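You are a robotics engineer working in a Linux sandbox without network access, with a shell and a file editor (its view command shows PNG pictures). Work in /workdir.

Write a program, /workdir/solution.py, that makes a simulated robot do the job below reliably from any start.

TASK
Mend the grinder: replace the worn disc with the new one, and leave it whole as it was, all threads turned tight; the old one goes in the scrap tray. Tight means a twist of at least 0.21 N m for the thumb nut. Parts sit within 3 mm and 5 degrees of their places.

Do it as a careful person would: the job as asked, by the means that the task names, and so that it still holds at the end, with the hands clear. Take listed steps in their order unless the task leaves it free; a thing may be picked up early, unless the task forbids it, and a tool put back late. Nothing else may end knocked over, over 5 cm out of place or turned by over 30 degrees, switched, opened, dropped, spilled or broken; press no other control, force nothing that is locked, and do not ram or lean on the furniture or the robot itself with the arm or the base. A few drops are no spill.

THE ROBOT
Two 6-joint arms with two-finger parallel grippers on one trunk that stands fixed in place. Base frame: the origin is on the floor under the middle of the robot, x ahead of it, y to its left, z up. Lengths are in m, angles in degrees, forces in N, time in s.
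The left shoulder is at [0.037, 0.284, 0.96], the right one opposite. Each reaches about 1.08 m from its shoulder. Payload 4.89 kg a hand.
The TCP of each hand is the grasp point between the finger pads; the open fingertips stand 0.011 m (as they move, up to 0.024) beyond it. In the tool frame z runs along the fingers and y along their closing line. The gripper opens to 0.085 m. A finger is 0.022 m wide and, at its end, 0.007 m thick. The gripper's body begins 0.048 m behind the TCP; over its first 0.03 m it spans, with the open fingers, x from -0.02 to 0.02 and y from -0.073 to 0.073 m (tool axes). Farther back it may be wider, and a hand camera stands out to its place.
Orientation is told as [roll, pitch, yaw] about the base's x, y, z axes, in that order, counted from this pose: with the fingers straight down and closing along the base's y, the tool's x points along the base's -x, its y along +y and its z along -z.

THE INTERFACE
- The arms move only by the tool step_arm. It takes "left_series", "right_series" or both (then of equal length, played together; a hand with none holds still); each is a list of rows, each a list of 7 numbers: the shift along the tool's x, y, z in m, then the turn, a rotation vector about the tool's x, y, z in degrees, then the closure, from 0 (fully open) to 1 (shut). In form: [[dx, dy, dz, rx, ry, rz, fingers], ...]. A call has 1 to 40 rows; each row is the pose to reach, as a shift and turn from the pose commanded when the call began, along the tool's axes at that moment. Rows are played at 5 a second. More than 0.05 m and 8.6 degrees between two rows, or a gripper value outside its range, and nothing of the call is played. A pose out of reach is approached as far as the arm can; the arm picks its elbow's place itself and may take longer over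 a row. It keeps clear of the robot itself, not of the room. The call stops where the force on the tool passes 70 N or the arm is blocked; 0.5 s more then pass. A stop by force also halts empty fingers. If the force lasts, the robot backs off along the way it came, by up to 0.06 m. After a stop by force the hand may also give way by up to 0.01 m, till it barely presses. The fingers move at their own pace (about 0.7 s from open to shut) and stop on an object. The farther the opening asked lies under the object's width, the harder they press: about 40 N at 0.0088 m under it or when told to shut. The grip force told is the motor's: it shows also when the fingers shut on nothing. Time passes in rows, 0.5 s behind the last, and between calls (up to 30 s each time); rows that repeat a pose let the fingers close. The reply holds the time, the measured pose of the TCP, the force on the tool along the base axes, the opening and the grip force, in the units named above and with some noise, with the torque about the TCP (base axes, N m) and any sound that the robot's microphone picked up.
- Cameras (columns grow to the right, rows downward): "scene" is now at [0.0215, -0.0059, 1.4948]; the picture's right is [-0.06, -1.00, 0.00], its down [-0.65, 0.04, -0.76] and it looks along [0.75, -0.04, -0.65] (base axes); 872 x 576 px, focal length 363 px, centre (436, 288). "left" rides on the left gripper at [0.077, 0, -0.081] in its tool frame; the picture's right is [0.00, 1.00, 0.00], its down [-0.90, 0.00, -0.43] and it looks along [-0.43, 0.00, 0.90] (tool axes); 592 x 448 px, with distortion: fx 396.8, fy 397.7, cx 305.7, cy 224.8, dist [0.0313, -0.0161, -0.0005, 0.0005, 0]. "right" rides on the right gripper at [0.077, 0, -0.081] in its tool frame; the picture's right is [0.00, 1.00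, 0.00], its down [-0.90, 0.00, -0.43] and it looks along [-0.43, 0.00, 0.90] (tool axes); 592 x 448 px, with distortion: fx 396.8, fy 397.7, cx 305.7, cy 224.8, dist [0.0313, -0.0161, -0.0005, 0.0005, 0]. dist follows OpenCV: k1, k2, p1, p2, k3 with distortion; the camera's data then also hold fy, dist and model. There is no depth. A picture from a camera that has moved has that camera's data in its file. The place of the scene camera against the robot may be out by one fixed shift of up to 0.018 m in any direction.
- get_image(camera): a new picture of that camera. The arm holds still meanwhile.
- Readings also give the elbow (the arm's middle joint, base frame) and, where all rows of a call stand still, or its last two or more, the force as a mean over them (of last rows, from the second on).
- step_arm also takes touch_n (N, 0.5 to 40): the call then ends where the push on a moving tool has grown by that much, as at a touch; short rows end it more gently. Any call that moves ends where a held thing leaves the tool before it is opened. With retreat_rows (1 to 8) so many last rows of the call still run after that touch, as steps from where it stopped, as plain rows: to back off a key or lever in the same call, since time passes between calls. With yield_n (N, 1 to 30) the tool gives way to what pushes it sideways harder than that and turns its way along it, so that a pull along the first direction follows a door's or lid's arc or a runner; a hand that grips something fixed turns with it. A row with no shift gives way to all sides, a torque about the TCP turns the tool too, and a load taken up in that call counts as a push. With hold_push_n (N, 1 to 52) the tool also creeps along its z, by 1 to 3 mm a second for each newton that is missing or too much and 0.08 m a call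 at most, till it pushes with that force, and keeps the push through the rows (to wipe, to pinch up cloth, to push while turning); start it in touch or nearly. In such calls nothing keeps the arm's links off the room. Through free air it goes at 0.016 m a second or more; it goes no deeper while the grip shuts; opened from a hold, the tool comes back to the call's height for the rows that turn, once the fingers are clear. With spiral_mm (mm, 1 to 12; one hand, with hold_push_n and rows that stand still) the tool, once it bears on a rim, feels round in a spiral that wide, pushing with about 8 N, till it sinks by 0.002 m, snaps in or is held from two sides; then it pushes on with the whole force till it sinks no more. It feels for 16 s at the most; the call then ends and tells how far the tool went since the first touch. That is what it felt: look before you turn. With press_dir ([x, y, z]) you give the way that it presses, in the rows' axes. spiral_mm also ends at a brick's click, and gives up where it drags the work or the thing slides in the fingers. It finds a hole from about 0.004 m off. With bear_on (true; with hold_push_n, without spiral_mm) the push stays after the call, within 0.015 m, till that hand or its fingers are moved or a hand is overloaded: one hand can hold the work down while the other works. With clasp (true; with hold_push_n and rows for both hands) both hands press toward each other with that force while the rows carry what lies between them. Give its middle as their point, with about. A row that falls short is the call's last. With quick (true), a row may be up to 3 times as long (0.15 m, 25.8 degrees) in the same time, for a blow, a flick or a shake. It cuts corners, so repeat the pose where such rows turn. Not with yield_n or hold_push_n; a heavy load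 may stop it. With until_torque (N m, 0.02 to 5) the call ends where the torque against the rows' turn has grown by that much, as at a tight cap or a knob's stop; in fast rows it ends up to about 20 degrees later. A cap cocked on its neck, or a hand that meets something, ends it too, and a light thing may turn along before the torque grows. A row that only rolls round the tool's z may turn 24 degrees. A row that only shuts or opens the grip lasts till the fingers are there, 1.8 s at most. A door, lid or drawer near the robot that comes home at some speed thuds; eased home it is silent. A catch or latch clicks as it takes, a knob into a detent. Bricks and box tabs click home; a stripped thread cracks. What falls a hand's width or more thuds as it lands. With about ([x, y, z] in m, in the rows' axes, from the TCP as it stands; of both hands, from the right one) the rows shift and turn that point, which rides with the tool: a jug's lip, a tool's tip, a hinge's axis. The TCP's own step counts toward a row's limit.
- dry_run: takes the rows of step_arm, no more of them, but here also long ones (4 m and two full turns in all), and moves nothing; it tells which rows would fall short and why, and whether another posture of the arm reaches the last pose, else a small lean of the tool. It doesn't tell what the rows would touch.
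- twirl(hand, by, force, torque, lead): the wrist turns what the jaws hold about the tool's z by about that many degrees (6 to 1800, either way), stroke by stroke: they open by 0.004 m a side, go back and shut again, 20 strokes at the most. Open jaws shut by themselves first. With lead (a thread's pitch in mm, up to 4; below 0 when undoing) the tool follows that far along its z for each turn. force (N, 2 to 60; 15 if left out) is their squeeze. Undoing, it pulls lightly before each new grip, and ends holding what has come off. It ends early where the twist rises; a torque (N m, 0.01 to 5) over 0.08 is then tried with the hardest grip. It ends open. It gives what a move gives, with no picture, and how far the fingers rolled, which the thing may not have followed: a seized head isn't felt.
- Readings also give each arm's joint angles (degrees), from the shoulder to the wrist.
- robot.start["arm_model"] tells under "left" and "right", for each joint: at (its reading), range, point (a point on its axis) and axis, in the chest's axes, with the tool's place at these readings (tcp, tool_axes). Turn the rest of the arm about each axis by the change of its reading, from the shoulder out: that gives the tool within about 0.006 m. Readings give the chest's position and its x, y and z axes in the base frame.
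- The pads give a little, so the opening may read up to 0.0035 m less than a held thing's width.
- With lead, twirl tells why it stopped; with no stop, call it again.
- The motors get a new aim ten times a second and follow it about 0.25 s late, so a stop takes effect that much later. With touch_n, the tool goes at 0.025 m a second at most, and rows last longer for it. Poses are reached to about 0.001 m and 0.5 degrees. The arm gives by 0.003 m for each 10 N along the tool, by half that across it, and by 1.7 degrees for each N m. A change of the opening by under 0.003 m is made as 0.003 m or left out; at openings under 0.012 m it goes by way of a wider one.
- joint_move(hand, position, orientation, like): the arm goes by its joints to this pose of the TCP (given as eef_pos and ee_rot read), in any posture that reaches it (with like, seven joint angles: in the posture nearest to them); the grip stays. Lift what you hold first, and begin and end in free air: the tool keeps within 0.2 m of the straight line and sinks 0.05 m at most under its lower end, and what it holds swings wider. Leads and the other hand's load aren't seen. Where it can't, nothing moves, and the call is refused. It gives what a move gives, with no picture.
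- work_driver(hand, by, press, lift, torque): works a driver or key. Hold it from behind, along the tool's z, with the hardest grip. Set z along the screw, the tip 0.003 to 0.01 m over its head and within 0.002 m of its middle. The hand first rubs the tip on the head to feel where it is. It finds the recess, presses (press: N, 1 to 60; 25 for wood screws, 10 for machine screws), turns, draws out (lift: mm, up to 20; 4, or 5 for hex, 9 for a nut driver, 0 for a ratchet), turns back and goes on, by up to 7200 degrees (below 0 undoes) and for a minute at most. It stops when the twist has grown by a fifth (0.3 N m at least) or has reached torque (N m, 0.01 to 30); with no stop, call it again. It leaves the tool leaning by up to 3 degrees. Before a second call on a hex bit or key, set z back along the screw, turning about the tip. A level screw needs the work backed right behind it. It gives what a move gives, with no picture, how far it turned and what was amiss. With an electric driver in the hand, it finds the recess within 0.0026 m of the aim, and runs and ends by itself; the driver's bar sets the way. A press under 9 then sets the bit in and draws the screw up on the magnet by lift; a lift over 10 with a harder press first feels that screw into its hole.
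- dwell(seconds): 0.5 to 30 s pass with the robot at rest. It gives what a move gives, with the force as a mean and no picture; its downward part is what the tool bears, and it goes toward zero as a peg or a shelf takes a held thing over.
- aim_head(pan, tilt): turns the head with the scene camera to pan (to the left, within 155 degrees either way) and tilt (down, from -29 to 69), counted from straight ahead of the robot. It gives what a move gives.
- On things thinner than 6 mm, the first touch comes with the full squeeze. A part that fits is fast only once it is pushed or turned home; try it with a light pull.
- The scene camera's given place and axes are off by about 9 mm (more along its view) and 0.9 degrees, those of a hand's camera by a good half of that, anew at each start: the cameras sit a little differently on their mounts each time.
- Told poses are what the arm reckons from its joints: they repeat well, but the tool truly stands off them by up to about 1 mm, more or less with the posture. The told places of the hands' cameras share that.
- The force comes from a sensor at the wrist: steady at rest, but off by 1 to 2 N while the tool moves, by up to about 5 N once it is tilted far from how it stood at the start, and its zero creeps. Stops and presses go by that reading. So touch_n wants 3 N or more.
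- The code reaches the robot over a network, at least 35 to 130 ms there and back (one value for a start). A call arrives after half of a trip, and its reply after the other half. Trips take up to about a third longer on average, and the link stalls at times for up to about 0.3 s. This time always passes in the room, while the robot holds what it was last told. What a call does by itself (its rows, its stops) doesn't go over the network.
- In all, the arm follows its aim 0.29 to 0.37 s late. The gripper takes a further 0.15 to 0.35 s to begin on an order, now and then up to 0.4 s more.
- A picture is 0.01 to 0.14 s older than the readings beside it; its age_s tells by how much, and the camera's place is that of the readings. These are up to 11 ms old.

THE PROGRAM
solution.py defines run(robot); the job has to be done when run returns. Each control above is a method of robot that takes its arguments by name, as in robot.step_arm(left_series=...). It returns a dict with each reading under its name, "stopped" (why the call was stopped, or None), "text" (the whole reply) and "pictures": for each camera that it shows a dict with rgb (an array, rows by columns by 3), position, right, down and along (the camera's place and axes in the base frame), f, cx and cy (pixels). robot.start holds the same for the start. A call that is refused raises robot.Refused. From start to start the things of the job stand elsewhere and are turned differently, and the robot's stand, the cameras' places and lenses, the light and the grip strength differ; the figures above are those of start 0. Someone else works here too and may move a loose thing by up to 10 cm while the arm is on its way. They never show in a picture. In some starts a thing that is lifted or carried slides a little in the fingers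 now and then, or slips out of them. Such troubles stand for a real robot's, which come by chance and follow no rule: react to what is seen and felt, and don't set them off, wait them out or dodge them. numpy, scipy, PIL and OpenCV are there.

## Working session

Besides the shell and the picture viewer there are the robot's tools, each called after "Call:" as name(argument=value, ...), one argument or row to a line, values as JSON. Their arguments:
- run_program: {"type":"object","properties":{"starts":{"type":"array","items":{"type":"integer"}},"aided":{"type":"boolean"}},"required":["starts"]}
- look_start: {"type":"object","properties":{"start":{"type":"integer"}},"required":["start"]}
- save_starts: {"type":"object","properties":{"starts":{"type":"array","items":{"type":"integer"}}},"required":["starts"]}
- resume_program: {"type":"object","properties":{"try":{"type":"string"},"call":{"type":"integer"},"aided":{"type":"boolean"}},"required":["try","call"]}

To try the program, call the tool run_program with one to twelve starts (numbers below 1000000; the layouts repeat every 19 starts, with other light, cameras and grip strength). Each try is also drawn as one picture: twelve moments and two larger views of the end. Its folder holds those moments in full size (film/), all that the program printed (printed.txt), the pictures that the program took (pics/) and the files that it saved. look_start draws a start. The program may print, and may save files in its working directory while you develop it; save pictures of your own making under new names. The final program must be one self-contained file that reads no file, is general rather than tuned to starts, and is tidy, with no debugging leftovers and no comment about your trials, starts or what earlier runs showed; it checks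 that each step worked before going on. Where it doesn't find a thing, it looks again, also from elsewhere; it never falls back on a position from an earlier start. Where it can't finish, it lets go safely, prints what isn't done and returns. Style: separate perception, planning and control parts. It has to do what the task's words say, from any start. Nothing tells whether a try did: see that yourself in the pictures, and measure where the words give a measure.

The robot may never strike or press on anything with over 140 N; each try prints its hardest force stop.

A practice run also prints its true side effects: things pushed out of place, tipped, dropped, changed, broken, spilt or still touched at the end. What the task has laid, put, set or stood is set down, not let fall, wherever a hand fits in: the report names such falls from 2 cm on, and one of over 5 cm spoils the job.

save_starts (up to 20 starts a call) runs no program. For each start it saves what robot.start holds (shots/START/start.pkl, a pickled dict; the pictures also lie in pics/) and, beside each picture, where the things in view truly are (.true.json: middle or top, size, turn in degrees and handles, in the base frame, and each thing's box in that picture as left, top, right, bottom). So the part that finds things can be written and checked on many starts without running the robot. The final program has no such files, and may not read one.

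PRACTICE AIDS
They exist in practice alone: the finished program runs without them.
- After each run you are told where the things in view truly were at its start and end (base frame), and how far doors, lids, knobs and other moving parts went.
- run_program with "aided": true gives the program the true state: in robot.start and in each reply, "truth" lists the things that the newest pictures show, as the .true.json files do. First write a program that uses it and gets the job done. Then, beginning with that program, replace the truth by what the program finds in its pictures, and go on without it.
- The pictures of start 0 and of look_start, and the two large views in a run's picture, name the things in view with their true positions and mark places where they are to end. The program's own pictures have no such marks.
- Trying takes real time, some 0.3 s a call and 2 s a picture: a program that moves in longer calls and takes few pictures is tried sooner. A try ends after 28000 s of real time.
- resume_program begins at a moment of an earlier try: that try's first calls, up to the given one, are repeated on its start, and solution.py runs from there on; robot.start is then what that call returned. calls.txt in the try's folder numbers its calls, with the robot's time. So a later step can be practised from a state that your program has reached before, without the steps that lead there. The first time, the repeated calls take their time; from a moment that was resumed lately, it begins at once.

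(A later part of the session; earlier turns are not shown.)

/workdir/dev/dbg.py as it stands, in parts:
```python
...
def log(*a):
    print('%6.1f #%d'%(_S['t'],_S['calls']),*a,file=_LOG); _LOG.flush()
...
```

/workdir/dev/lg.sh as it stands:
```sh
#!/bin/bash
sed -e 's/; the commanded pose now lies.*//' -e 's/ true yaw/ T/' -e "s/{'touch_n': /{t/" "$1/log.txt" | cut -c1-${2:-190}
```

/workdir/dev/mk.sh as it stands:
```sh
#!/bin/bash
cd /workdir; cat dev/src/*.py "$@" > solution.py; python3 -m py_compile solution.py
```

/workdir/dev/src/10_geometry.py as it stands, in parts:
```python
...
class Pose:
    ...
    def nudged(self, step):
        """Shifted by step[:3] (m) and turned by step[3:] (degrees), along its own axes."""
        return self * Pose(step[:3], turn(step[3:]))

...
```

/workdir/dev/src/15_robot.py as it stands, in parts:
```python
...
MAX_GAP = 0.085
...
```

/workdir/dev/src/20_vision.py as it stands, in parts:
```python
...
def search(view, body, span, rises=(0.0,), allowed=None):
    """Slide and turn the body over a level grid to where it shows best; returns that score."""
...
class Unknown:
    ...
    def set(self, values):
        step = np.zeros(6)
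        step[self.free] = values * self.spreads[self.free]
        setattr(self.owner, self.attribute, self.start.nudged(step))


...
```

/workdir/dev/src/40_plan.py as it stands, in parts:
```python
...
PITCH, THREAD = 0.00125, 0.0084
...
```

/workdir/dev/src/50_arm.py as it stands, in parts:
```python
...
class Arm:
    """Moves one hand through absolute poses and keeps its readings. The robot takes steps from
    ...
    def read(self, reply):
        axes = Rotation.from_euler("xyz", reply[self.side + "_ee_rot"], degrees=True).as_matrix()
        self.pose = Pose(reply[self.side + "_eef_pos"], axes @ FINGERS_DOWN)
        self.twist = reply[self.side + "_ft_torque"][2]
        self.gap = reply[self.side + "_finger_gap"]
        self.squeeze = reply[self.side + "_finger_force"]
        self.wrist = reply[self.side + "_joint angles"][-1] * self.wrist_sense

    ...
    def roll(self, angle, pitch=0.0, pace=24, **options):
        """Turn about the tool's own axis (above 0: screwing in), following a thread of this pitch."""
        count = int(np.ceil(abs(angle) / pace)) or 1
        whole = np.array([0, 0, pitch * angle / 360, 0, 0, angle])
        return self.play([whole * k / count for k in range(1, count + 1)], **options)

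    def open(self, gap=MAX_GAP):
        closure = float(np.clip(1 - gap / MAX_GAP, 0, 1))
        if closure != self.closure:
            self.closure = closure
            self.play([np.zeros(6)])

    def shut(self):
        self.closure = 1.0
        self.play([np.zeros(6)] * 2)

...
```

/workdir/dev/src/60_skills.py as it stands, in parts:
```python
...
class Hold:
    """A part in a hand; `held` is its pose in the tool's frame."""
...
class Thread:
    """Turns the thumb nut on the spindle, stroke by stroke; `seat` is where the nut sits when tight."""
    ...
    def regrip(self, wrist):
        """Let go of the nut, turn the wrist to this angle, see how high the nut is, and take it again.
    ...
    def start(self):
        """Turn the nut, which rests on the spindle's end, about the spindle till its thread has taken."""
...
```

View /workdir/runs/025_start101/film.png

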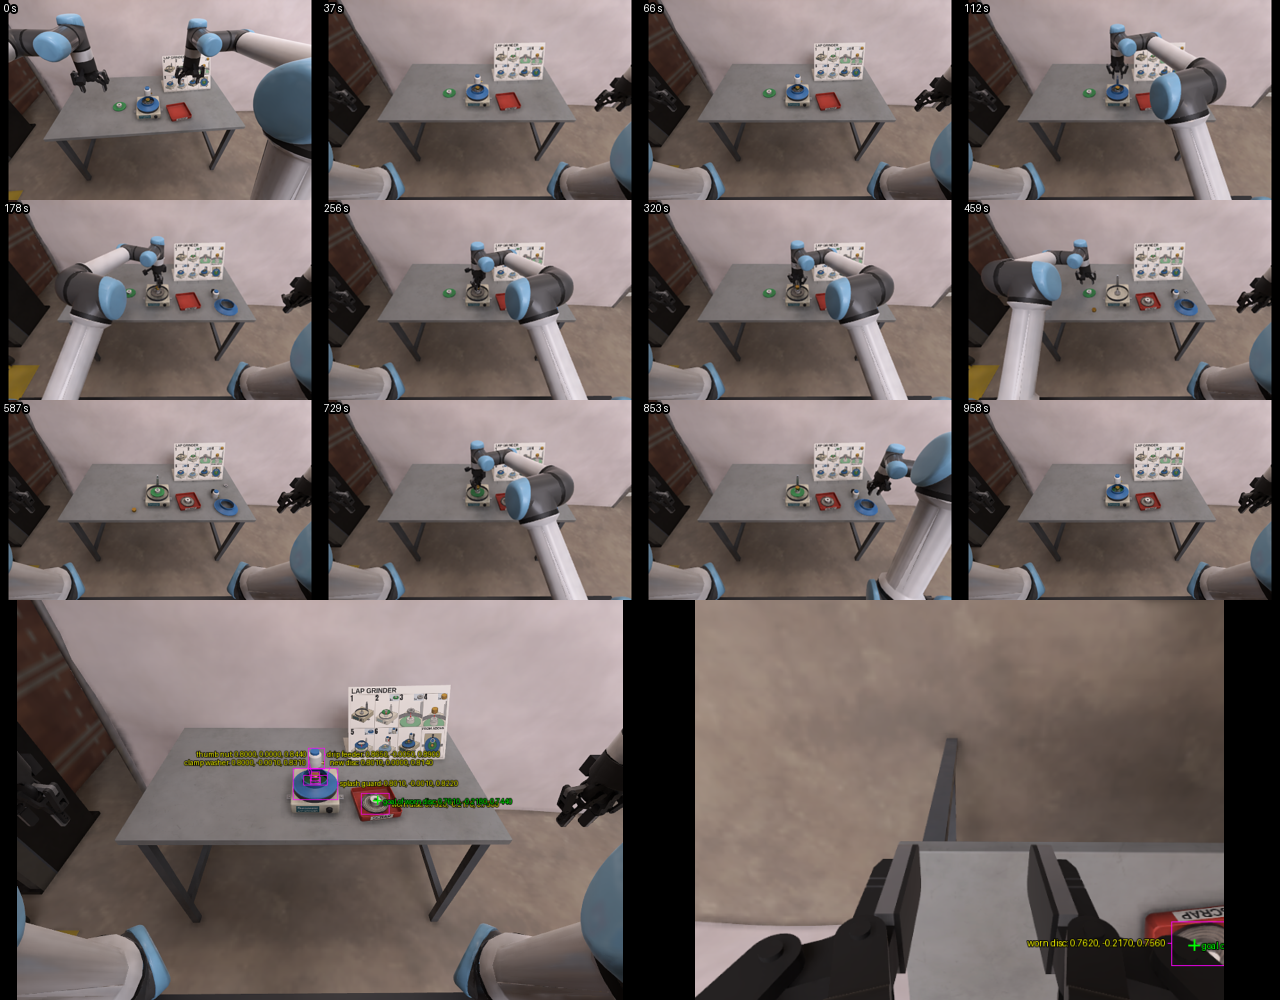

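```bash
cd /workdir; for r in runs/024_*; do echo -n "$(basename $r): "; awk '/tighten/{printf " | "} /regrip/{z=$NF} /   twist/{printf "%.2f ", $NF-z}' $r/log.txt; echo; done; dev/lg.sh runs/024_start2 200 | grep -B7 -A3 tighten | grep -v "   twist"
```

```text
024_start0:  | 0.04 0.19 0.29 0.33  | 0.34 
024_start1:  | 0.12 0.14 0.28 0.33  | 0.35 
024_start10:  | 0.21 0.28 0.27 0.27 0.27 0.24 0.22 0.18 0.18 0.13 0.13 0.13 0.15 0.18 0.22 0.27 0.25 0.26 0.31 0.41 
024_start13:  | 0.06 0.21 0.23 0.32 0.39 
024_start14:  | 0.06 0.23 0.27 0.29 0.39 
024_start19:  | 0.28 0.24 0.19 0.18 0.15 0.14 0.15 0.10 0.15 0.13 0.13 0.18 0.26 0.26 0.25 0.35 
024_start2:  | 0.46 
024_start3:  | 0.47  | 0.22 0.18 0.17 0.18 0.17 0.21 0.25 0.32 0.29 0.34 
024_start4:  | 0.10 0.21 0.22 0.29 0.34 
024_start5:  | 0.03 0.14 0.19 0.23 0.30 0.29 0.24 0.24 0.19 0.17 0.13 0.12 0.10 0.08 0.11 0.12 0.13 0.20 0.27 0.24 0.28 0.26 0.30 0.42 
024_start7:  | 0.14 0.18 0.18 0.14 0.13 0.14 0.17 0.17 0.19 0.25 0.28 0.24 0.25 0.28 0.35 
024_start8:  | 0.30 0.34 
 611.3 #296   regrip thumb nut p[850.6  99.8 840. ] yaw 131.1 tilt 0.1 s0.93 | err [ 0.6 -0.2 -1. ] T -154.0 tilt 0 zero 0.01
 621.9 #302   regrip thumb nut p[850.5  99.9 839. ] yaw 130.9 tilt 0.0 s0.97 | err [ 0.5 -0.1 -1. ] T -82.0 tilt 0 zero 0.0
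 633.9 #308   regrip thumb nut p[850.4 100.1 838.3] yaw 130.9 tilt 0.1 s1.00 | err [ 0.4  0.1 -0.7] T -10.0 tilt 0 zero 0.01
 644.4 #314   regrip thumb nut p[850.3 100.  837.3] yaw 131.0 tilt 0.2 s0.97 | err [ 0.3  0.  -0.7] T 62.0 tilt 0 zero 0.0
 655.8 #320   regrip thumb nut p[850.4 100.1 836.4] yaw 130.9 tilt 0.1 s0.98 | err [ 0.4  0.  -0.6] T 134.0 tilt 0 zero -0.01
 666.9 #326   regrip thumb nut p[850.2 100.3 835.2] yaw 87.2 tilt 0.2 s0.97 | err [ 0.2  0.3 -0.8] T -154.0 tilt 0 zero 0.0
 675.0 #327    . left [850.4 100.1 861.2] gap 0.0295 F [-0.2, -0.2, 0.2] {'until_torque': 0.12} row 38 (left hand): the torque grew by the amount asked; the commanded pose is now the measured one 
 675.0 #327 tighten
 681.3 #332   regrip thumb nut p[850.4 100.2 834.4] yaw 47.0 tilt 0.0 s0.97 | err [ 0.4  0.2 -0.6] T 22.0 tilt 0 zero 0.01
 684.8 #335 sits_in_place thumb nut left
```

```bash
cd /workdir; for r in runs/02[0-4]_*; do [ -f $r/log.txt ] && grep -B3 -A3 "left the tool" $r/log.txt | grep -E "held v|left the tool|TRUTH (left|right)" | sed -e 's/; the commanded pose.*//' | python3 -c "
import sys,re
L=sys.stdin.read().split('\n'); name=None
for l in L:
    if 'held v' in l: m=re.search(r'^ *([\d.]+).*(?:True|False) (\w+ \w+) p(\[.*?\])',l); name=m.group(2); print('$r'[5:],m.group(1),name,m.group(3),end=' ')
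    elif 'left the tool' in l: m=re.search(r'^ *([\d.]+).*?(\[.*?\]).*row (\d+)',l); print('-> t',m.group(1),m.group(2),'row',m.group(3))
"; done
```

```text
020_start6 411.2 new disc [859.7 219.6 739.7] -> t 414.0 [841.7 150.7 847.2] row 5
-> t 740.4 [797.7   4.9 861.6] row 5
-> t 523.6 [799.7 -99.8 859.2] row 1
021_start16 83.6 drip feeder [846.1  -0.8 859.6] -> t 93.1 [ 776.9 -501.4  809. ] row 28
021_start16 523.5 new disc [738.5 261.  741.7] -> t 526.1 [750.2 205.1 806.9] row 5
021_start16 545.0 new disc [739.4 257.3 741.7] -> t 548.0 [763.  160.4 835.5] row 7
022_start20 708.0 splash guard [873.  610.1 740.6] -> t 711.1 [870.2 598.6 889.7] row 5
024_start14 744.1 splash guard [800.9 489.9 740.5] -> t 747.5 [801.5 415.4 888.7] row 9
024_start19 350.5 thumb nut [801.3   0.  849.1] -> t 352.5 [801.2  -0.3 890.3] row 1
024_start3 509.4 new disc [786.4 329.2 739.7] -> t 513.0 [792.7 204.9 873.7] row 9
024_start5 791.7 splash guard [ 710.5 -491.8  741.5] -> t 795.5 [ 741.  -372.8  856.2] row 11
024_start7 711.3 splash guard [781.7 319.6 740.2] -> t 714.6 [786.5 259.4 838.5] row 8
024_start7 828.5 splash guard [716.7 218.  740.4] -> t 832.1 [726.1 138.6 837.1] row 4
024_start7 967.3 drip feeder [ 750.6 -550.6  739.9] -> t 970.2 [ 816.6 -479.9  832.2] row 6
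```

```bash
cd /workdir; cat > dev/inject.py <<'E'


# ===== development only: let parts fall in mid-carry to exercise the recovery =====
import random as _random
_SALT=1; _PROB=0.45; _ONLY=None
_I=dict(rng=None,armed=None,seen=set())
_carry=Hold.carry
def _carry_inj(s,place):
    if _I['rng'] is None: _I['rng']=_random.Random(int(s.arm.robot.start['pictures']['scene']['rgb'].sum())+_SALT)
    key=(s.part.name,bool(place.p[2]>s.bench.table+0.02))
    if key not in _I['seen'] and (_ONLY is None or key in _ONLY):
        _I['seen'].add(key)
        if _I['rng'].random()<_PROB: _I['armed']=s
    return _carry(s,place)
Hold.carry=_carry_inj
_play=Arm.play
def _play_inj(s,steps,**o):
    hold=_I['armed']
    if hold is None: return _play(s,steps,**o)
    _I['armed']=None
    n=len(steps); k=_I['rng'].randrange(0,max(1,n-2))
    op=1-hold.part.grip.opening/MAX_GAP
    rows=[[*map(float,st),1.0 if i<k else op] for i,st in enumerate(steps[:k+3])]
    s.read(s.robot.step_arm(**{s.side+'_series':rows}))
    s.aim=s.aim.nudged(steps[:k+3][-1])
    log('INJECT',hold.part.name,'row',k,'of',n,(s.aim*hold.held).p*1e3)
    s.shut()
    return False
Arm.play=_play_inj
_tg=Thread.tighten
def _tighten_probe(s):
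    r=_tg(s)
    if r and not _I.get('probed') and _I['rng'].random()<0.5:
        _I['probed']=True
        zero=s.regrip(0.0); out=[]
        for _ in range(22):
            s.arm.roll(-1.0,PITCH); out.append(round(s.arm.twist-zero,2))
        log('LOOSEN',out)
        return False
    return r
Thread.tighten=_tighten_probe
E
dev/mk.sh dev/dbg.py dev/inject.py; rm -rf runs/020_* runs/023_*
```

```text
(no output)
```

Call:
run_program(
  starts=[0,1,3,5,6,7,8,9,11,12,15,16],
  aided=true,
)

```text
start 0: the program ran to its end; ended at 1087 s after 475 calls; force stops 0; side effects: lap worn was dropped, not set down; picture: runs/026_start0/film.png
truly, at the start (base frame, m): new disc middle [0.762, 0.191, 0.752], turned 129.0 degrees; clamp washer middle [0.8, 0.0, 0.831], turned -90.0 degrees; splash guard middle [0.8, 0.0, 0.822], turned -90.0 degrees; drip feeder middle [0.865, -0.005, 0.89], turned -90.0 degrees; thumb nut middle [0.8, 0.0, 0.844], turned -90.0 degrees; worn disc middle [0.8, 0.0, 0.814], turned -90.0 degrees; lap scrap top [0.774, -0.21, 0.744], turned -105.0 degrees; scrap tray middle [0.774, -0.21, 0.754], turned -105.0 degrees
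truly, at the end (base frame, m): new disc middle [0.764, 0.19, 0.752], turned 127.0 degrees; clamp washer middle [0.681, -0.48, 0.744], turned -90.0 degrees; splash guard middle [0.821, -0.56, 0.76], turned -90.0 degrees; drip feeder middle [0.837, -0.401, 0.771], turned -115.0 degrees; thumb nut middle [0.68, -0.38, 0.749], turned -108.0 degrees; worn disc middle [0.784, -0.159, 0.773], turned -97.0 degrees; lap scrap top [0.775, -0.21, 0.744], turned -105.0 degrees
Trying again: the thumb nut isn't in the fingers.
Trying again: the worn disc isn't in the fingers.
Trying again: the place for the worn disc isn't clear.
Trying again: the place for the worn disc isn't clear.
Trying again: the place for the worn disc isn't clear.
Trying again: the place for the worn disc isn't clear.
Stopped: the place for the worn disc isn't clear. Not done: lay the worn disc in the scrap tray; put the new disc on; put the clamp washer on; screw the thumb nut tight; put the splash guard on; put the drip feeder on; make sure that the worn disc is still in the tray.

start 1: the program ran to its end; ended at 403 s after 151 calls; force stops 0; side effects: none; picture: runs/026_start1/film.png
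truly, at the start (base frame, m): new disc middle [0.852, 0.293, 0.752], turned 137.0 degrees; clamp washer middle [0.85, 0.1, 0.831], turned -90.0 degrees; splash guard middle [0.85, 0.1, 0.822], turned -90.0 degrees; drip feeder middle [0.915, 0.095, 0.89], turned -90.0 degrees; thumb nut middle [0.85, 0.1, 0.844], turned -90.0 degrees; worn disc middle [0.85, 0.1, 0.814], turned -90.0 degrees; lap scrap top [0.866, -0.145, 0.744], turned -100.0 degrees
truly, at the end (base frame, m): new disc middle [0.852, 0.293, 0.752], turned 137.0 degrees; clamp washer middle [0.85, 0.1, 0.831], turned -90.0 degrees; splash guard middle [0.853, 0.217, 0.809], turned -86.0 degrees; drip feeder middle [0.821, 0.466, 0.771], turned -90.0 degrees; thumb nut middle [0.85, 0.1, 0.844], turned -90.0 degrees; worn disc middle [0.85, 0.1, 0.814], turned -90.0 degrees; lap scrap top [0.866, -0.145, 0.744], turned -100.0 degrees
Trying again: the splash guard isn't in the fingers.
Stopped: the splash guard is nowhere to be found. Not done: take the splash guard off; measure the spindle; take the thumb nut off; take the clamp washer off; lay the worn disc in the scrap tray; put the new disc on; put the clamp washer on; screw the thumb nut tight; put the splash guard on; put the drip feeder on; make sure that the worn disc is still in the tray.

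start 3: the program ran to its end; ended at 407 s after 140 calls; force stops 0; side effects: lap feeder on the floor; picture: runs/026_start3/film.png
truly, at the start (base frame, m): new disc middle [0.787, 0.329, 0.752], turned -133.0 degrees; clamp washer middle [0.8, 0.05, 0.831], turned -90.0 degrees; splash guard middle [0.8, 0.05, 0.822], turned -90.0 degrees; drip feeder middle [0.865, 0.045, 0.89], turned -90.0 degrees; thumb nut middle [0.8, 0.05, 0.844], turned -90.0 degrees; worn disc middle [0.8, 0.05, 0.814], turned -90.0 degrees; lap scrap top [0.713, -0.196, 0.744], turned -81.0 degrees; scrap tray middle [0.713, -0.196, 0.754], turned -81.0 degrees
truly, at the end (base frame, m): new disc middle [0.775, 0.392, 0.752], turned -132.0 degrees; clamp washer middle [0.8, 0.05, 0.831], turned -90.0 degrees; splash guard middle [0.799, 0.049, 0.822], turned -90.0 degrees; thumb nut middle [0.8, 0.05, 0.844], turned -90.0 degrees; worn disc middle [0.8, 0.05, 0.814], turned -90.0 degrees; lap scrap top [0.713, -0.196, 0.744], turned -81.0 degrees
Trying again: the drip feeder isn't in the fingers.
Stopped: the drip feeder is nowhere to be found. Not done: take the drip feeder off; take the splash guard off; measure the spindle; take the thumb nut off; take the clamp washer off; lay the worn disc in the scrap tray; put the new disc on; put the clamp washer on; screw the thumb nut tight; put the splash guard on; put the drip feeder on; make sure that the worn disc is still in the tray.

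start 5: the program ran to its end; ended at 247 s after 133 calls; force stops 0; side effects: none; picture: runs/026_start5/film.png
truly, at the start (base frame, m): new disc middle [0.865, 0.21, 0.752], turned -22.0 degrees; clamp washer middle [0.8, 0.0, 0.831], turned -90.0 degrees; splash guard middle [0.8, 0.0, 0.822], turned -90.0 degrees; drip feeder middle [0.865, -0.005, 0.89], turned -90.0 degrees; thumb nut middle [0.8, 0.0, 0.844], turned -90.0 degrees; worn disc middle [0.8, 0.0, 0.814], turned -90.0 degrees; lap scrap top [0.783, -0.276, 0.744], turned -69.0 degrees; scrap tray middle [0.783, -0.276, 0.754], turned -69.0 degrees
truly, at the end (base frame, m): new disc middle [0.865, 0.21, 0.752], turned -22.0 degrees; clamp washer middle [0.8, 0.0, 0.831], turned -90.0 degrees; splash guard middle [0.707, -0.495, 0.76], turned -94.0 degrees; drip feeder middle [0.849, -0.516, 0.771], turned -90.0 degrees; thumb nut middle [0.8, 0.0, 0.844], turned -90.0 degrees; worn disc middle [0.8, 0.0, 0.814], turned -90.0 degrees; lap scrap top [0.783, -0.276, 0.744], turned -69.0 degrees
Trying again: the drip feeder has been moved.
Trying again: the splash guard isn't in the fingers.
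Trying again: there is no grip on the splash guard.
Trying again: there is no grip on the splash guard.
Trying again: there is no grip on the splash guard.
Trying again: there is no grip on the splash guard.
Stopped: there is no grip on the splash guard. Not done: take the splash guard off; measure the spindle; take the thumb nut off; take the clamp washer off; lay the worn disc in the scrap tray; put the new disc on; put the clamp washer on; screw the thumb nut tight; put the splash guard on; put the drip feeder on; make sure that the worn disc is still in the tray.

start 6: the program ran to its end; ended at 572 s after 205 calls; force stops 0; side effects: none; picture: runs/026_start6/film.png
truly, at the start (base frame, m): new disc middle [0.86, 0.219, 0.752], turned -39.0 degrees; clamp washer middle [0.8, 0.0, 0.831], turned -90.0 degrees; splash guard middle [0.8, 0.0, 0.822], turned -90.0 degrees; drip feeder middle [0.865, -0.005, 0.89], turned -90.0 degrees; thumb nut middle [0.8, 0.0, 0.844], turned -90.0 degrees; worn disc middle [0.8, 0.0, 0.814], turned -90.0 degrees; lap scrap top [0.761, -0.218, 0.744], turned -81.0 degrees; scrap tray middle [0.761, -0.218, 0.754], turned -81.0 degrees
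truly, at the end (base frame, m): new disc middle [0.86, 0.219, 0.752], turned -39.0 degrees; clamp washer middle [0.8, 0.0, 0.831], turned -90.0 degrees; splash guard middle [0.809, 0.023, 0.828], turned -100.0 degrees; drip feeder middle [0.741, -0.476, 0.771], turned -90.0 degrees; thumb nut middle [0.8, 0.0, 0.844], turned -90.0 degrees; worn disc middle [0.8, 0.0, 0.814], turned -90.0 degrees; lap scrap top [0.761, -0.218, 0.744], turned -81.0 degrees
Trying again: the drip feeder isn't in the fingers.
Trying again: the splash guard isn't in the fingers.
Stopped: the splash guard is nowhere to be found. Not done: take the splash guard off; measure the spindle; take the thumb nut off; take the clamp washer off; lay the worn disc in the scrap tray; put the new disc on; put the clamp washer on; screw the thumb nut tight; put the splash guard on; put the drip feeder on; make sure that the worn disc is still in the tray.

start 7: the program ran to its end; ended at 1353 s after 708 calls; force stops 0; side effects: none; picture: runs/026_start7/film.png
truly, at the start (base frame, m): new disc middle [0.807, 0.124, 0.752], turned 173.0 degrees; clamp washer middle [0.8, -0.1, 0.831], turned -90.0 degrees; splash guard middle [0.8, -0.1, 0.822], turned -90.0 degrees; drip feeder middle [0.865, -0.105, 0.89], turned -90.0 degrees; thumb nut middle [0.8, -0.1, 0.844], turned -90.0 degrees; worn disc middle [0.8, -0.1, 0.814], turned -90.0 degrees; lap scrap top [0.843, -0.335, 0.744], turned -76.0 degrees
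truly, at the end (base frame, m): new disc middle [0.8, -0.1, 0.814], turned 173.0 degrees; clamp washer middle [0.8, -0.1, 0.831], turned -87.0 degrees; splash guard middle [0.799, -0.101, 0.822], turned -91.0 degrees; drip feeder middle [0.865, -0.105, 0.89], turned -90.0 degrees; thumb nut middle [0.8, -0.1, 0.844], turned 22.0 degrees; worn disc middle [0.842, -0.335, 0.756], turned -73.0 degrees; lap scrap top [0.841, -0.335, 0.744], turned -76.0 degrees
Trying again: the drip feeder isn't in the fingers.
Trying again: the thumb nut isn't in the fingers.
Trying again: the thumb nut isn't in the fingers.
Trying again: the clamp washer isn't in the fingers.
Trying again: the clamp washer isn't in the fingers.
Trying again: the thumb nut isn't in the fingers.
The thumb nut took a twist of 0.33 N m.
The thumb nut took a twist of 0.35 N m.
Trying again: the drip feeder isn't in the fingers.
Trying again: the right hand met something on its way down.
The grinder is whole again with the new disc, and the worn one is in the scrap tray.

start 8: the program ran to its end; ended at 1392 s after 711 calls; force stops 0; side effects: none; picture: runs/026_start8/film.png
truly, at the start (base frame, m): new disc middle [0.693, 0.308, 0.752], turned 133.0 degrees; clamp washer middle [0.8, 0.05, 0.831], turned -90.0 degrees; splash guard middle [0.8, 0.05, 0.822], turned -90.0 degrees; drip feeder middle [0.865, 0.045, 0.89], turned -90.0 degrees; thumb nut middle [0.8, 0.05, 0.844], turned -90.0 degrees; worn disc middle [0.8, 0.05, 0.814], turned -90.0 degrees; lap scrap top [0.892, -0.159, 0.744], turned -63.0 degrees
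truly, at the end (base frame, m): new disc middle [0.8, 0.049, 0.814], turned 133.0 degrees; clamp washer middle [0.8, 0.049, 0.831], turned -90.0 degrees; splash guard middle [0.801, 0.05, 0.822], turned -90.0 degrees; drip feeder middle [0.865, 0.045, 0.89], turned -90.0 degrees; thumb nut middle [0.8, 0.05, 0.844], turned 132.0 degrees; worn disc middle [0.891, -0.157, 0.756], turned -68.0 degrees; lap scrap top [0.892, -0.159, 0.744], turned -63.0 degrees
Trying again: the drip feeder isn't in the fingers.
Trying again: the thumb nut isn't in the fingers.
Trying again: the clamp washer isn't in the fingers.
Trying again: the clamp washer isn't in the fingers.
Trying again: the thumb nut isn't in the fingers.
The thumb nut took a twist of 0.46 N m.
The thumb nut took a twist of 0.33 N m.
Trying again: the splash guard isn't in the fingers.
Trying again: the drip feeder isn't in the fingers.
The grinder is whole again with the new disc, and the worn one is in the scrap tray.

start 9: the program ran to its end; ended at 318 s after 125 calls; force stops 0; side effects: none; picture: runs/026_start9/film.png
truly, at the start (base frame, m): new disc middle [0.787, 0.216, 0.752], turned -92.0 degrees; clamp washer middle [0.8, 0.0, 0.831], turned -90.0 degrees; splash guard middle [0.8, 0.0, 0.822], turned -90.0 degrees; drip feeder middle [0.865, -0.005, 0.89], turned -90.0 degrees; thumb nut middle [0.8, 0.0, 0.844], turned -90.0 degrees; worn disc middle [0.8, 0.0, 0.814], turned -90.0 degrees; lap scrap top [0.787, -0.262, 0.744], turned -110.0 degrees; scrap tray middle [0.787, -0.262, 0.754], turned -110.0 degrees
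truly, at the end (base frame, m): new disc middle [0.787, 0.216, 0.752], turned -92.0 degrees; clamp washer middle [0.8, 0.0, 0.831], turned -90.0 degrees; splash guard middle [0.8, 0.0, 0.822], turned -90.0 degrees; drip feeder middle [0.826, -0.238, 0.768], turned -19.0 degrees; thumb nut middle [0.8, 0.0, 0.844], turned -90.0 degrees; worn disc middle [0.8, 0.0, 0.814], turned -90.0 degrees; lap scrap top [0.787, -0.263, 0.744], turned -111.0 degrees
Trying again: the drip feeder isn't in the fingers.
Stopped: the drip feeder is nowhere to be found. Not done: take the drip feeder off; take the splash guard off; measure the spindle; take the thumb nut off; take the clamp washer off; lay the worn disc in the scrap tray; put the new disc on; put the clamp washer on; screw the thumb nut tight; put the splash guard on; put the drip feeder on; make sure that the worn disc is still in the tray.

start 11: the program ran to its end; ended at 368 s after 134 calls; force stops 0; side effects: none; picture: runs/026_start11/film.png
truly, at the start (base frame, m): new disc middle [0.849, 0.294, 0.752], turned 49.0 degrees; clamp washer middle [0.8, -0.05, 0.831], turned -90.0 degrees; splash guard middle [0.8, -0.05, 0.822], turned -90.0 degrees; drip feeder middle [0.865, -0.055, 0.89], turned -90.0 degrees; thumb nut middle [0.8, -0.05, 0.844], turned -90.0 degrees; worn disc middle [0.8, -0.05, 0.814], turned -90.0 degrees; lap scrap top [0.852, -0.322, 0.744], turned -105.0 degrees; scrap tray middle [0.852, -0.322, 0.754], turned -105.0 degrees
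truly, at the end (base frame, m): new disc middle [0.849, 0.294, 0.752], turned 49.0 degrees; clamp washer middle [0.8, -0.05, 0.831], turned -90.0 degrees; splash guard middle [0.8, -0.05, 0.822], turned -90.0 degrees; drip feeder middle [0.81, -0.187, 0.764], turned 17.0 degrees; thumb nut middle [0.8, -0.05, 0.844], turned -90.0 degrees; worn disc middle [0.8, -0.05, 0.814], turned -90.0 degrees; lap scrap top [0.852, -0.323, 0.744], turned -104.0 degrees
Trying again: the drip feeder isn't in the fingers.
Stopped: the drip feeder is nowhere to be found. Not done: take the drip feeder off; take the splash guard off; measure the spindle; take the thumb nut off; take the clamp washer off; lay the worn disc in the scrap tray; put the new disc on; put the clamp washer on; screw the thumb nut tight; put the splash guard on; put the drip feeder on; make sure that the worn disc is still in the tray.

start 12: the program ran to its end; ended at 1069 s after 469 calls; force stops 0; side effects: none; picture: runs/026_start12/film.png
truly, at the start (base frame, m): new disc middle [0.761, 0.145, 0.752], turned 39.0 degrees; clamp washer middle [0.8, -0.05, 0.831], turned -90.0 degrees; splash guard middle [0.8, -0.05, 0.822], turned -90.0 degrees; drip feeder middle [0.865, -0.055, 0.89], turned -90.0 degrees; thumb nut middle [0.8, -0.05, 0.844], turned -90.0 degrees; worn disc middle [0.8, -0.05, 0.814], turned -90.0 degrees; lap scrap top [0.744, -0.246, 0.744], turned -89.0 degrees; scrap tray middle [0.744, -0.246, 0.754], turned -89.0 degrees
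truly, at the end (base frame, m): new disc middle [0.766, 0.145, 0.752], turned 38.0 degrees; clamp washer middle [0.729, -0.41, 0.744], turned -90.0 degrees; splash guard middle [0.709, -0.56, 0.76], turned -90.0 degrees; drip feeder middle [0.819, -0.475, 0.771], turned -90.0 degrees; thumb nut middle [0.879, -0.62, 0.749], turned -109.0 degrees; worn disc middle [0.746, -0.214, 0.769], turned -36.0 degrees; lap scrap top [0.747, -0.244, 0.744], turned -89.0 degrees
Trying again: the thumb nut isn't in the fingers.
Trying again: the worn disc isn't in the fingers.
Trying again: the place for the worn disc isn't clear.
Trying again: the place for the worn disc isn't clear.
Trying again: the place for the worn disc isn't clear.
Trying again: the place for the worn disc isn't clear.
Stopped: the place for the worn disc isn't clear. Not done: lay the worn disc in the scrap tray; put the new disc on; put the clamp washer on; screw the thumb nut tight; put the splash guard on; put the drip feeder on; make sure that the worn disc is still in the tray.

start 15: the program ran to its end; ended at 2151 s after 892 calls; force stops 0; side effects: lap worn was dropped, not set down; picture: runs/026_start15/film.png
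truly, at the start (base frame, m): new disc middle [0.822, 0.213, 0.752], turned 8.0 degrees; clamp washer middle [0.8, -0.05, 0.831], turned -90.0 degrees; splash guard middle [0.8, -0.05, 0.822], turned -90.0 degrees; drip feeder middle [0.865, -0.055, 0.89], turned -90.0 degrees; thumb nut middle [0.8, -0.05, 0.844], turned -90.0 degrees; worn disc middle [0.8, -0.05, 0.814], turned -90.0 degrees; lap scrap top [0.79, -0.296, 0.744], turned -83.0 degrees; scrap tray middle [0.79, -0.296, 0.754], turned -83.0 degrees
truly, at the end (base frame, m): new disc middle [0.8, -0.05, 0.814], turned 9.0 degrees; clamp washer middle [0.8, -0.051, 0.831], turned -90.0 degrees; splash guard middle [0.8, -0.051, 0.822], turned -90.0 degrees; drip feeder middle [0.865, -0.055, 0.89], turned -90.0 degrees; thumb nut middle [0.8, -0.05, 0.844], turned -75.0 degrees; worn disc middle [0.796, -0.218, 0.756], turned 93.0 degrees; lap scrap top [0.791, -0.326, 0.744], turned -82.0 degrees
Trying again: the drip feeder isn't in the fingers.
Trying again: the worn disc isn't in the fingers.
Trying again: the new disc isn't in the fingers.
Trying again: the clamp washer isn't in the fingers.
The thumb nut took a twist of 0.33 N m.
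The thumb nut took a twist of 0.49 N m.
Trying again: the splash guard isn't in the fingers.
Stopped: the worn disc is nowhere to be found. Not done: make sure that the worn disc is still in the tray.

start 16: the program ran to its end; ended at 1655 s after 736 calls; force stops 0; side effects: none; picture: runs/026_start16/film.png
truly, at the start (base frame, m): new disc middle [0.738, 0.263, 0.752], turned 172.0 degrees; clamp washer middle [0.8, 0.0, 0.831], turned -90.0 degrees; splash guard middle [0.8, 0.0, 0.822], turned -90.0 degrees; drip feeder middle [0.865, -0.005, 0.89], turned -90.0 degrees; thumb nut middle [0.8, 0.0, 0.844], turned -90.0 degrees; worn disc middle [0.8, 0.0, 0.814], turned -90.0 degrees; lap scrap top [0.829, -0.279, 0.744], turned -75.0 degrees
truly, at the end (base frame, m): 
Trying again: the splash guard isn't in the fingers.
Trying again: the thumb nut isn't in the fingers.
Trying again: the new disc isn't in the fingers.
Trying again: the clamp washer isn't in the fingers.
Trying again: the thumb nut isn't in the fingers.
The thumb nut took a twist of 0.42 N m.
The thumb nut took a twist of 0.42 N m.
Trying again: the splash guard isn't in the fingers.
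Stopped: the splash guard is nowhere to be found. Not done: put the splash guard on; put the drip feeder on; make sure that the worn disc is still in the tray.
```

```bash
cd /workdir; cat > dev/drops.py <<'E'
import sys,re,glob
for r in sorted(glob.glob('runs/%s_*'%sys.argv[1]),key=lambda s:int(s.split('start')[1])):
    L=open(r+'/log.txt').read().split('\n')
    for i,l in enumerate(L):
        if 'INJECT' in l or 'left the tool' in l:
            if 'INJECT' in l:
                m=re.search(r'^ *([\d.]+) #(\d+) INJECT (\w+ \w+) (row.*)',l); name=m.group(3); head=' '.join(m.group(1,2,3,4))
            else:
                name=[re.search(r'(?:True|False) (\w+ \w+)',x).group(1) for x in L[:i] if 'held v' in x][-1]; head=l[:12]+' REAL '+name
            t=[re.search(name+r' (\[.*?\] y\S+ t[^;]*)',x) for x in L[i:i+9] if 'TRUTH' in x]
            t=[x.group(1) for x in t if x]
            print(r[5:].replace('start',''),head,'=>',t[-1] if t else '?')
        if 'LOOSEN' in l: print('     ',l[14:])
E
python3 dev/drops.py 026
```

```text
026_0 354.4 178 thumb nut row 9 of 23 [ 734.5 -209.7  799.3] => [744, -180, 753] y-108.0 t0
026_0 495.9 253 worn disc row 8 of 14 [ 776.6 -191.9  803. ] => [784, -160, 773] y-97.0 t21
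026_1 120.8 63 splash guard row 6 of 30 [855.6 237.  863.7] => [853, 217, 809] y-86.0 t20
026_3 92.5 47 drip feeder row 5 of 27 [841.2 183.5 846.4] => [334, 863, 16] y-34.0 t106
026_5 159.6 77 splash guard row 26 of 29 [ 710.4 -490.3  784.9] => [707, -495, 760] y-94.0 t0
026_6   94.5 #47   REAL drip feeder => [871, -375, 771] y-79.0 t0
026_6 190.3 98 splash guard row 0 of 24 [796.9  18.5 920.1] => [809, 23, 828] y-100.0 t1
026_7 91.7 47 drip feeder row 14 of 26 [ 779.6 -413.3  803.4] => [851, -336, 775] y-74.0 t0
026_7 415.4 212 thumb nut row 12 of 20 [ 701.3 -347.   784.7] => [719, -304, 749] y-112.0 t0
026_7  474.8 #247  REAL thumb nut => [713, -309, 749] y-98.0 t0
026_7  693.6 #364  REAL clamp washer => [681, 71, 744] y-90.0 t0
026_7 755.5 395 clamp washer row 1 of 15 [703.4  38.9 822.3] => [681, 72, 744] y-90.0 t0
026_7 896.8 455 thumb nut row 5 of 21 [ 722.  -301.2  802.8] => [709, -334, 749] y-82.0 t0
      OSEN [-0.22, -0.16, -0.08, -0.02, -0.02, -0.03, -0.02, -0.02, -0.02, -0.03, -0.03, -0.02, -0.03, -0.04, -0.04, -0.04, -0.02, -0.02, -0.03, -0.02, -0.03, -0.04]
026_7 1211.0 634 drip feeder row 2 of 28 [ 760.8 -494.3  785.1] => [808, -499, 771] y-84.0 t0
026_8 93.0 47 drip feeder row 13 of 23 [833.4 341.6 785. ] => [892, 325, 771] y-136.0 t0
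026_8 411.8 211 thumb nut row 7 of 14 [816.2 213.1 789.8] => [819, 191, 749] y-92.0 t0
026_8 507.9 265 clamp washer row 8 of 14 [ 691.3 -114.3  785.2] => [719, -74, 744] y-90.0 t0
026_8 750.0 368 clamp washer row 6 of 17 [745.4 -52.5 842.6] => [732, -77, 744] y-89.0 t0
026_8 892.2 427 thumb nut row 9 of 18 [820.  123.9 845. ] => [830, 166, 749] y-44.0 t0
      OSEN [-0.42, -0.34, -0.26, -0.22, -0.08, -0.13, -0.13, -0.1, -0.04, -0.03, -0.02, -0.04, -0.04, -0.04, 0.0, -0.02, -0.01, -0.02, -0.02, -0.02, -0.03, 0.0]
026_8 1174.3 603 splash guard row 18 of 33 [771.2 242.5 824.5] => [764, 295, 760] y-90.0 t0
026_8 1277.9 659 drip feeder row 13 of 26 [824.8 206.1 822.1] => [906, 209, 771] y-95.0 t0
026_9 91.5 47 drip feeder row 16 of 28 [ 760.7 -345.1  803.9] => [826, -238, 768] y-19.0 t90
026_11 93.0 47 drip feeder row 10 of 27 [ 782.6 -280.1  804.2] => [810, -187, 764] y17.0 t90
026_12 362.9 178 thumb nut row 16 of 30 [ 852.6 -397.   787.3] => [849, -365, 749] y-109.0 t0
026_12 508.4 253 worn disc row 7 of 14 [ 754.  -210.3  824.8] => [746, -214, 769] y-36.0 t16
026_15 96.3 47 drip feeder row 19 of 27 [ 832.6 -461.3  785.2] => [881, -411, 771] y-74.0 t0
026_15 515.7 257 worn disc row 5 of 16 [ 794.2 -182.3  842.7] => [799, -227, 757] y88.0 t164
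026_15 1158.8 458 new disc row 3 of 17 [ 794.5 -226.6  817.8] => [799, -310, 773] y9.0 t22
026_15 1424.8 558 clamp washer row 7 of 31 [ 856.1 -415.8  802.9] => [862, -467, 744] y-90.0 t0
      OSEN [-0.3, -0.25, -0.15, -0.14, -0.09, -0.04, 0.03, 0.01, 0.03, 0.0, -0.03, -0.02, -0.02, 0.02, 0.03, -0.04, 0.0, 0.03, -0.01, -0.03, 0.02, -0.02]
026_15 1740.3 741 splash guard row 4 of 27 [744.7 302.  785.4] => [738, 337, 760] y-90.0 t0
026_16 137.9 66 splash guard row 12 of 27 [801.6 259.5 800.4] => [822, 216, 769] y-88.0 t7
026_16 618.9 268 thumb nut row 7 of 13 [ 691.7 -143.7  809.7] => [715, -118, 749] y-81.0 t0
026_16 848.2 369 new disc row 4 of 18 [760.3 168.6 817.8] => [753, 198, 752] y169.0 t0
026_16 958.9 428 clamp washer row 7 of 21 [842.6 163.7 792.8] => [840, 193, 744] y-74.0 t0
026_16 1066.9 486 thumb nut row 1 of 16 [867.5 174.5 784.8] => [881, 215, 749] y-80.0 t0
      OSEN [-0.26, -0.21, -0.18, -0.19, -0.19, -0.15, -0.15, -0.17, -0.2, -0.17, -0.22, -0.2, -0.27, -0.31, -0.29, -0.27, -0.29, -0.21, -0.12, -0.1, -0.08, 0.01]
026_16 1313.8 632 splash guard row 21 of 28 [800.7  37.7 920.8] => ?
```

```bash
cd /workdir; f(){ dev/lg.sh runs/026_start$1 165 | grep -v "TRUTH\|twist\|free_hand" | awk -v a=$2 '$1>=a' | head -$3; echo; }; f 0 495 26; f 12 508 20
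```

```text
 495.9 #253 INJECT worn disc row 8 of 14 [ 776.6 -191.9  803. ]
 497.8 #254   MISHAP in scrap the worn disc isn't in the fingers
 509.4 #262 scrap worn disc
 515.8 #264   detect v77 True score 0.66 scrap tray p[ 774.3 -210.8  740. ] yaw -14.9 tilt 0.1 s0.71 | err [ 0.3 -0.8 -0. ] T -105.0 tilt 0 4.7s
 515.8 #264 choose worn disc 
 522.6 #266   detect v78 False score 0.34 worn disc p[ 777.4 -191.6  803.2] yaw -13.5 tilt 0.2 s0.27 | err [ -6.6 -31.6  42.2] T -97.0 tilt 21 0.2s
 525.8 #268   detect v79 False score 0.39 worn disc p[ 777.4 -191.6  803.2] yaw -13.5 tilt 0.2 s0.31 | err [ -6.6 -31.6  42.2] T -97.0 tilt 21 0.2s
 536.5 #274   askew v80 False worn disc p[ 777.4 -191.6  803.2] yaw -13.5 tilt 0.2 s0.30 | err [ -6.6 -31.6  42.2] T -97.0 tilt 21 3 4.4s
 536.5 #274 hunt worn disc
 543.9 #276   detect v83 False score 0.48 worn disc p[ 777.4 -164.9  767.7] yaw -13.5 tilt 0.0 s0.36 | err [-6.6 -4.9  6.7] T -97.0 tilt 21 0.0s
 549.2 #278   detect v84 False score 0.46 worn disc p[ 771.9 -166.1  767.7] yaw -13.5 tilt 0.0 s0.39 | err [-12.1  -6.1   6.7] T -97.0 tilt 21 0.1s
 556.2 #280   detect v85 False score 0.51 worn disc p[ 783.  -163.7  767.7] yaw -13.5 tilt 0.0 s0.32 | err [-1.  -3.7  6.7] T -97.0 tilt 21 0.0s
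 562.8 #282   detect v86 False score 0.35 worn disc p[ 813.8 -548.1  779.7] yaw -13.5 tilt 0.0 s0.26 | err [  29.8 -388.1   18.7] T -97.0 tilt 21 0.0s
 577.8 #285   detect v87 False score 0.39 worn disc p[ 775.  -137.4  767.7] yaw -13.5 tilt 0.0 s0.36 | err [-9.  22.6  6.7] T -97.0 tilt 21 0.0s
 591.4 #288   detect v88 False score 0.26 worn disc p[ 769.4 -389.2  800.7] yaw -13.5 tilt 0.0 s0.27 | err [ -14.6 -229.2   39.7] T -97.0 tilt 21 0.0s
 604.5 #291   detect v89 False score 0.39 worn disc p[762.3  -0.  807.7] yaw -13.5 tilt 0.0 s0.31 | err [-21.7 160.   46.7] T -97.0 tilt 21 0.0s
 620.2 #294   detect v90 False score 0.39 worn disc p[1057.1 -334.7  739.7] yaw -13.5 tilt 0.0 s0.34 | err [ 273.1 -174.7  -21.3] T -97.0 tilt 21 0.1s
 637.4 #297   detect v91 False score 0.44 worn disc p[1055.3  -65.2  739.7] yaw -13.5 tilt 0.0 s0.46 | err [271.3  94.8 -21.3] T -97.0 tilt 21 0.1s
 653.0 #300   detect v92 False score 0.34 worn disc p[ 810.2 -556.4  779.7] yaw -13.5 tilt 0.0 s0.29 | err [  26.2 -396.4   18.7] T -97.0 tilt 21 0.1s
 666.0 #303   detect v93 False score 0.59 worn disc p[752.1 191.5 763.7] yaw -13.5 tilt 0.0 s0.40 | err [-31.9 351.5   2.7] T -97.0 tilt 21 0.1s
 678.0 #306   detect v94 False score 0.32 worn disc p[ 752.3 -562.5  779.7] yaw -13.5 tilt 0.0 s0.32 | err [ -31.7 -402.5   18.7] T -97.0 tilt 21 0.1s
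 689.2 #309   detect v95 False score 0.71 worn disc p[738.3 191.5 763.7] yaw -13.5 tilt 0.0 s0.37 | err [-45.7 351.5   2.7] T -97.0 tilt 21 0.1s
 703.4 #312   detect v96 False score 0.29 worn disc p[ 811.  -584.3  779.7] yaw -13.5 tilt 0.0 s0.20 | err [  27.  -424.3   18.7] T -97.0 tilt 21 0.1s
 752.3 #327   askew v101 True worn disc p[762.3 190.6 739.9] yaw -13.5 tilt 0.1 s1.00 | err [-21.7 350.6 -21.1] T -97.0 tilt 21 3 1.5s
 770.8 #331   detect v104 True score 0.81 worn disc p[762.6 190.4 739.9] yaw -13.5 tilt 0.1 s0.99 | err [-21.4 350.4 -21.1] T -97.0 tilt 21 0.2s
 770.8 #331   -> right lean 10 yaw -0 goal [ 774.3 -210.8  744. ] yaw -13

 508.4 #253 INJECT worn disc row 7 of 14 [ 754.  -210.3  824.8]
 510.4 #254   MISHAP in scrap the worn disc isn't in the fingers
 521.6 #262 scrap worn disc
 527.8 #264   detect v77 True score 0.67 scrap tray p[ 746.7 -244.1  739.6] yaw 0.9 tilt 0.1 s0.74 | err [-0.3 -0.1 -0.4] T -89.0 tilt 0 3.1s
 527.8 #264 choose worn disc 
 533.2 #266   detect v78 False score 0.31 worn disc p[ 754.  -210.2  824.8] yaw -0.2 tilt 0.4 s0.27 | err [ 8.   3.8 67.8] T -36.0 tilt 16 0.2s
 536.5 #268   detect v79 False score 0.42 worn disc p[ 754.  -210.2  824.8] yaw -0.2 tilt 0.4 s0.35 | err [ 8.   3.8 67.8] T -36.0 tilt 16 0.2s
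 547.4 #274   askew v80 False worn disc p[ 754.  -210.2  824.8] yaw -0.2 tilt 0.4 s0.28 | err [ 8.   3.8 67.8] T -36.0 tilt 16 3 4.4s
 547.4 #274 hunt worn disc
 554.9 #276   detect v83 False score 0.49 worn disc p[ 751.7 -216.   743.8] yaw -0.2 tilt 0.0 s0.36 | err [  5.7  -2.  -13.2] T -36.0 tilt 16 0.1s
 560.4 #278   detect v84 False score 0.44 worn disc p[ 761.5 -217.2  743.8] yaw -0.2 tilt 0.0 s0.41 | err [ 15.5  -3.2 -13.2] T -36.0 tilt 16 0.0s
 567.3 #280   detect v85 False score 0.35 worn disc p[ 745.5 -217.2  743.8] yaw -0.2 tilt 0.0 s0.50 | err [ -0.5  -3.2 -13.2] T -36.0 tilt 16 0.0s
 574.0 #282   detect v86 False score 0.30 worn disc p[ 712.9 -561.7  779.8] yaw -0.2 tilt 0.0 s0.20 | err [ -33.1 -347.7   22.8] T -36.0 tilt 16 0.1s
 582.0 #284   detect v87 False score 0.55 worn disc p[748.2 130.7 763.8] yaw -0.2 tilt 0.0 s0.29 | err [  2.2 344.7   6.8] T -36.0 tilt 16 0.0s
 590.2 #286   detect v88 False score 0.30 worn disc p[ 665.2 -555.9  779.8] yaw -0.2 tilt 0.0 s0.24 | err [ -80.8 -341.9   22.8] T -36.0 tilt 16 0.0s
 598.5 #288   detect v89 False score 0.26 worn disc p[735.4 -39.5 807.8] yaw -0.2 tilt 0.0 s0.26 | err [-10.6 174.5  50.8] T -36.0 tilt 16 0.0s
 607.4 #290   detect v90 False score 0.34 worn disc p[1024.2 -378.4  739.8] yaw -0.2 tilt 0.0 s0.28 | err [ 278.2 -164.4  -17.2] T -36.0 tilt 16 0.1s
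 615.4 #292   detect v91 False score 0.37 worn disc p[793.7 -34.8 846.8] yaw -0.2 tilt 0.0 s0.30 | err [ 47.7 179.2  89.8] T -36.0 tilt 16 0.0s
 625.4 #294   detect v92 False score 0.32 worn disc p[ 714.  -559.5  779.8] yaw -0.2 tilt 0.0 s0.25 | err [ -32.  -345.5   22.8] T -36.0 tilt 16 0.1s
 638.7 #297   detect v93 False score 0.57 worn disc p[746.6 149.2 763.8] yaw -0.2 tilt 0.0 s0.35 | err [  0.6 363.2   6.8] T -36.0 tilt 16 0.1s
```

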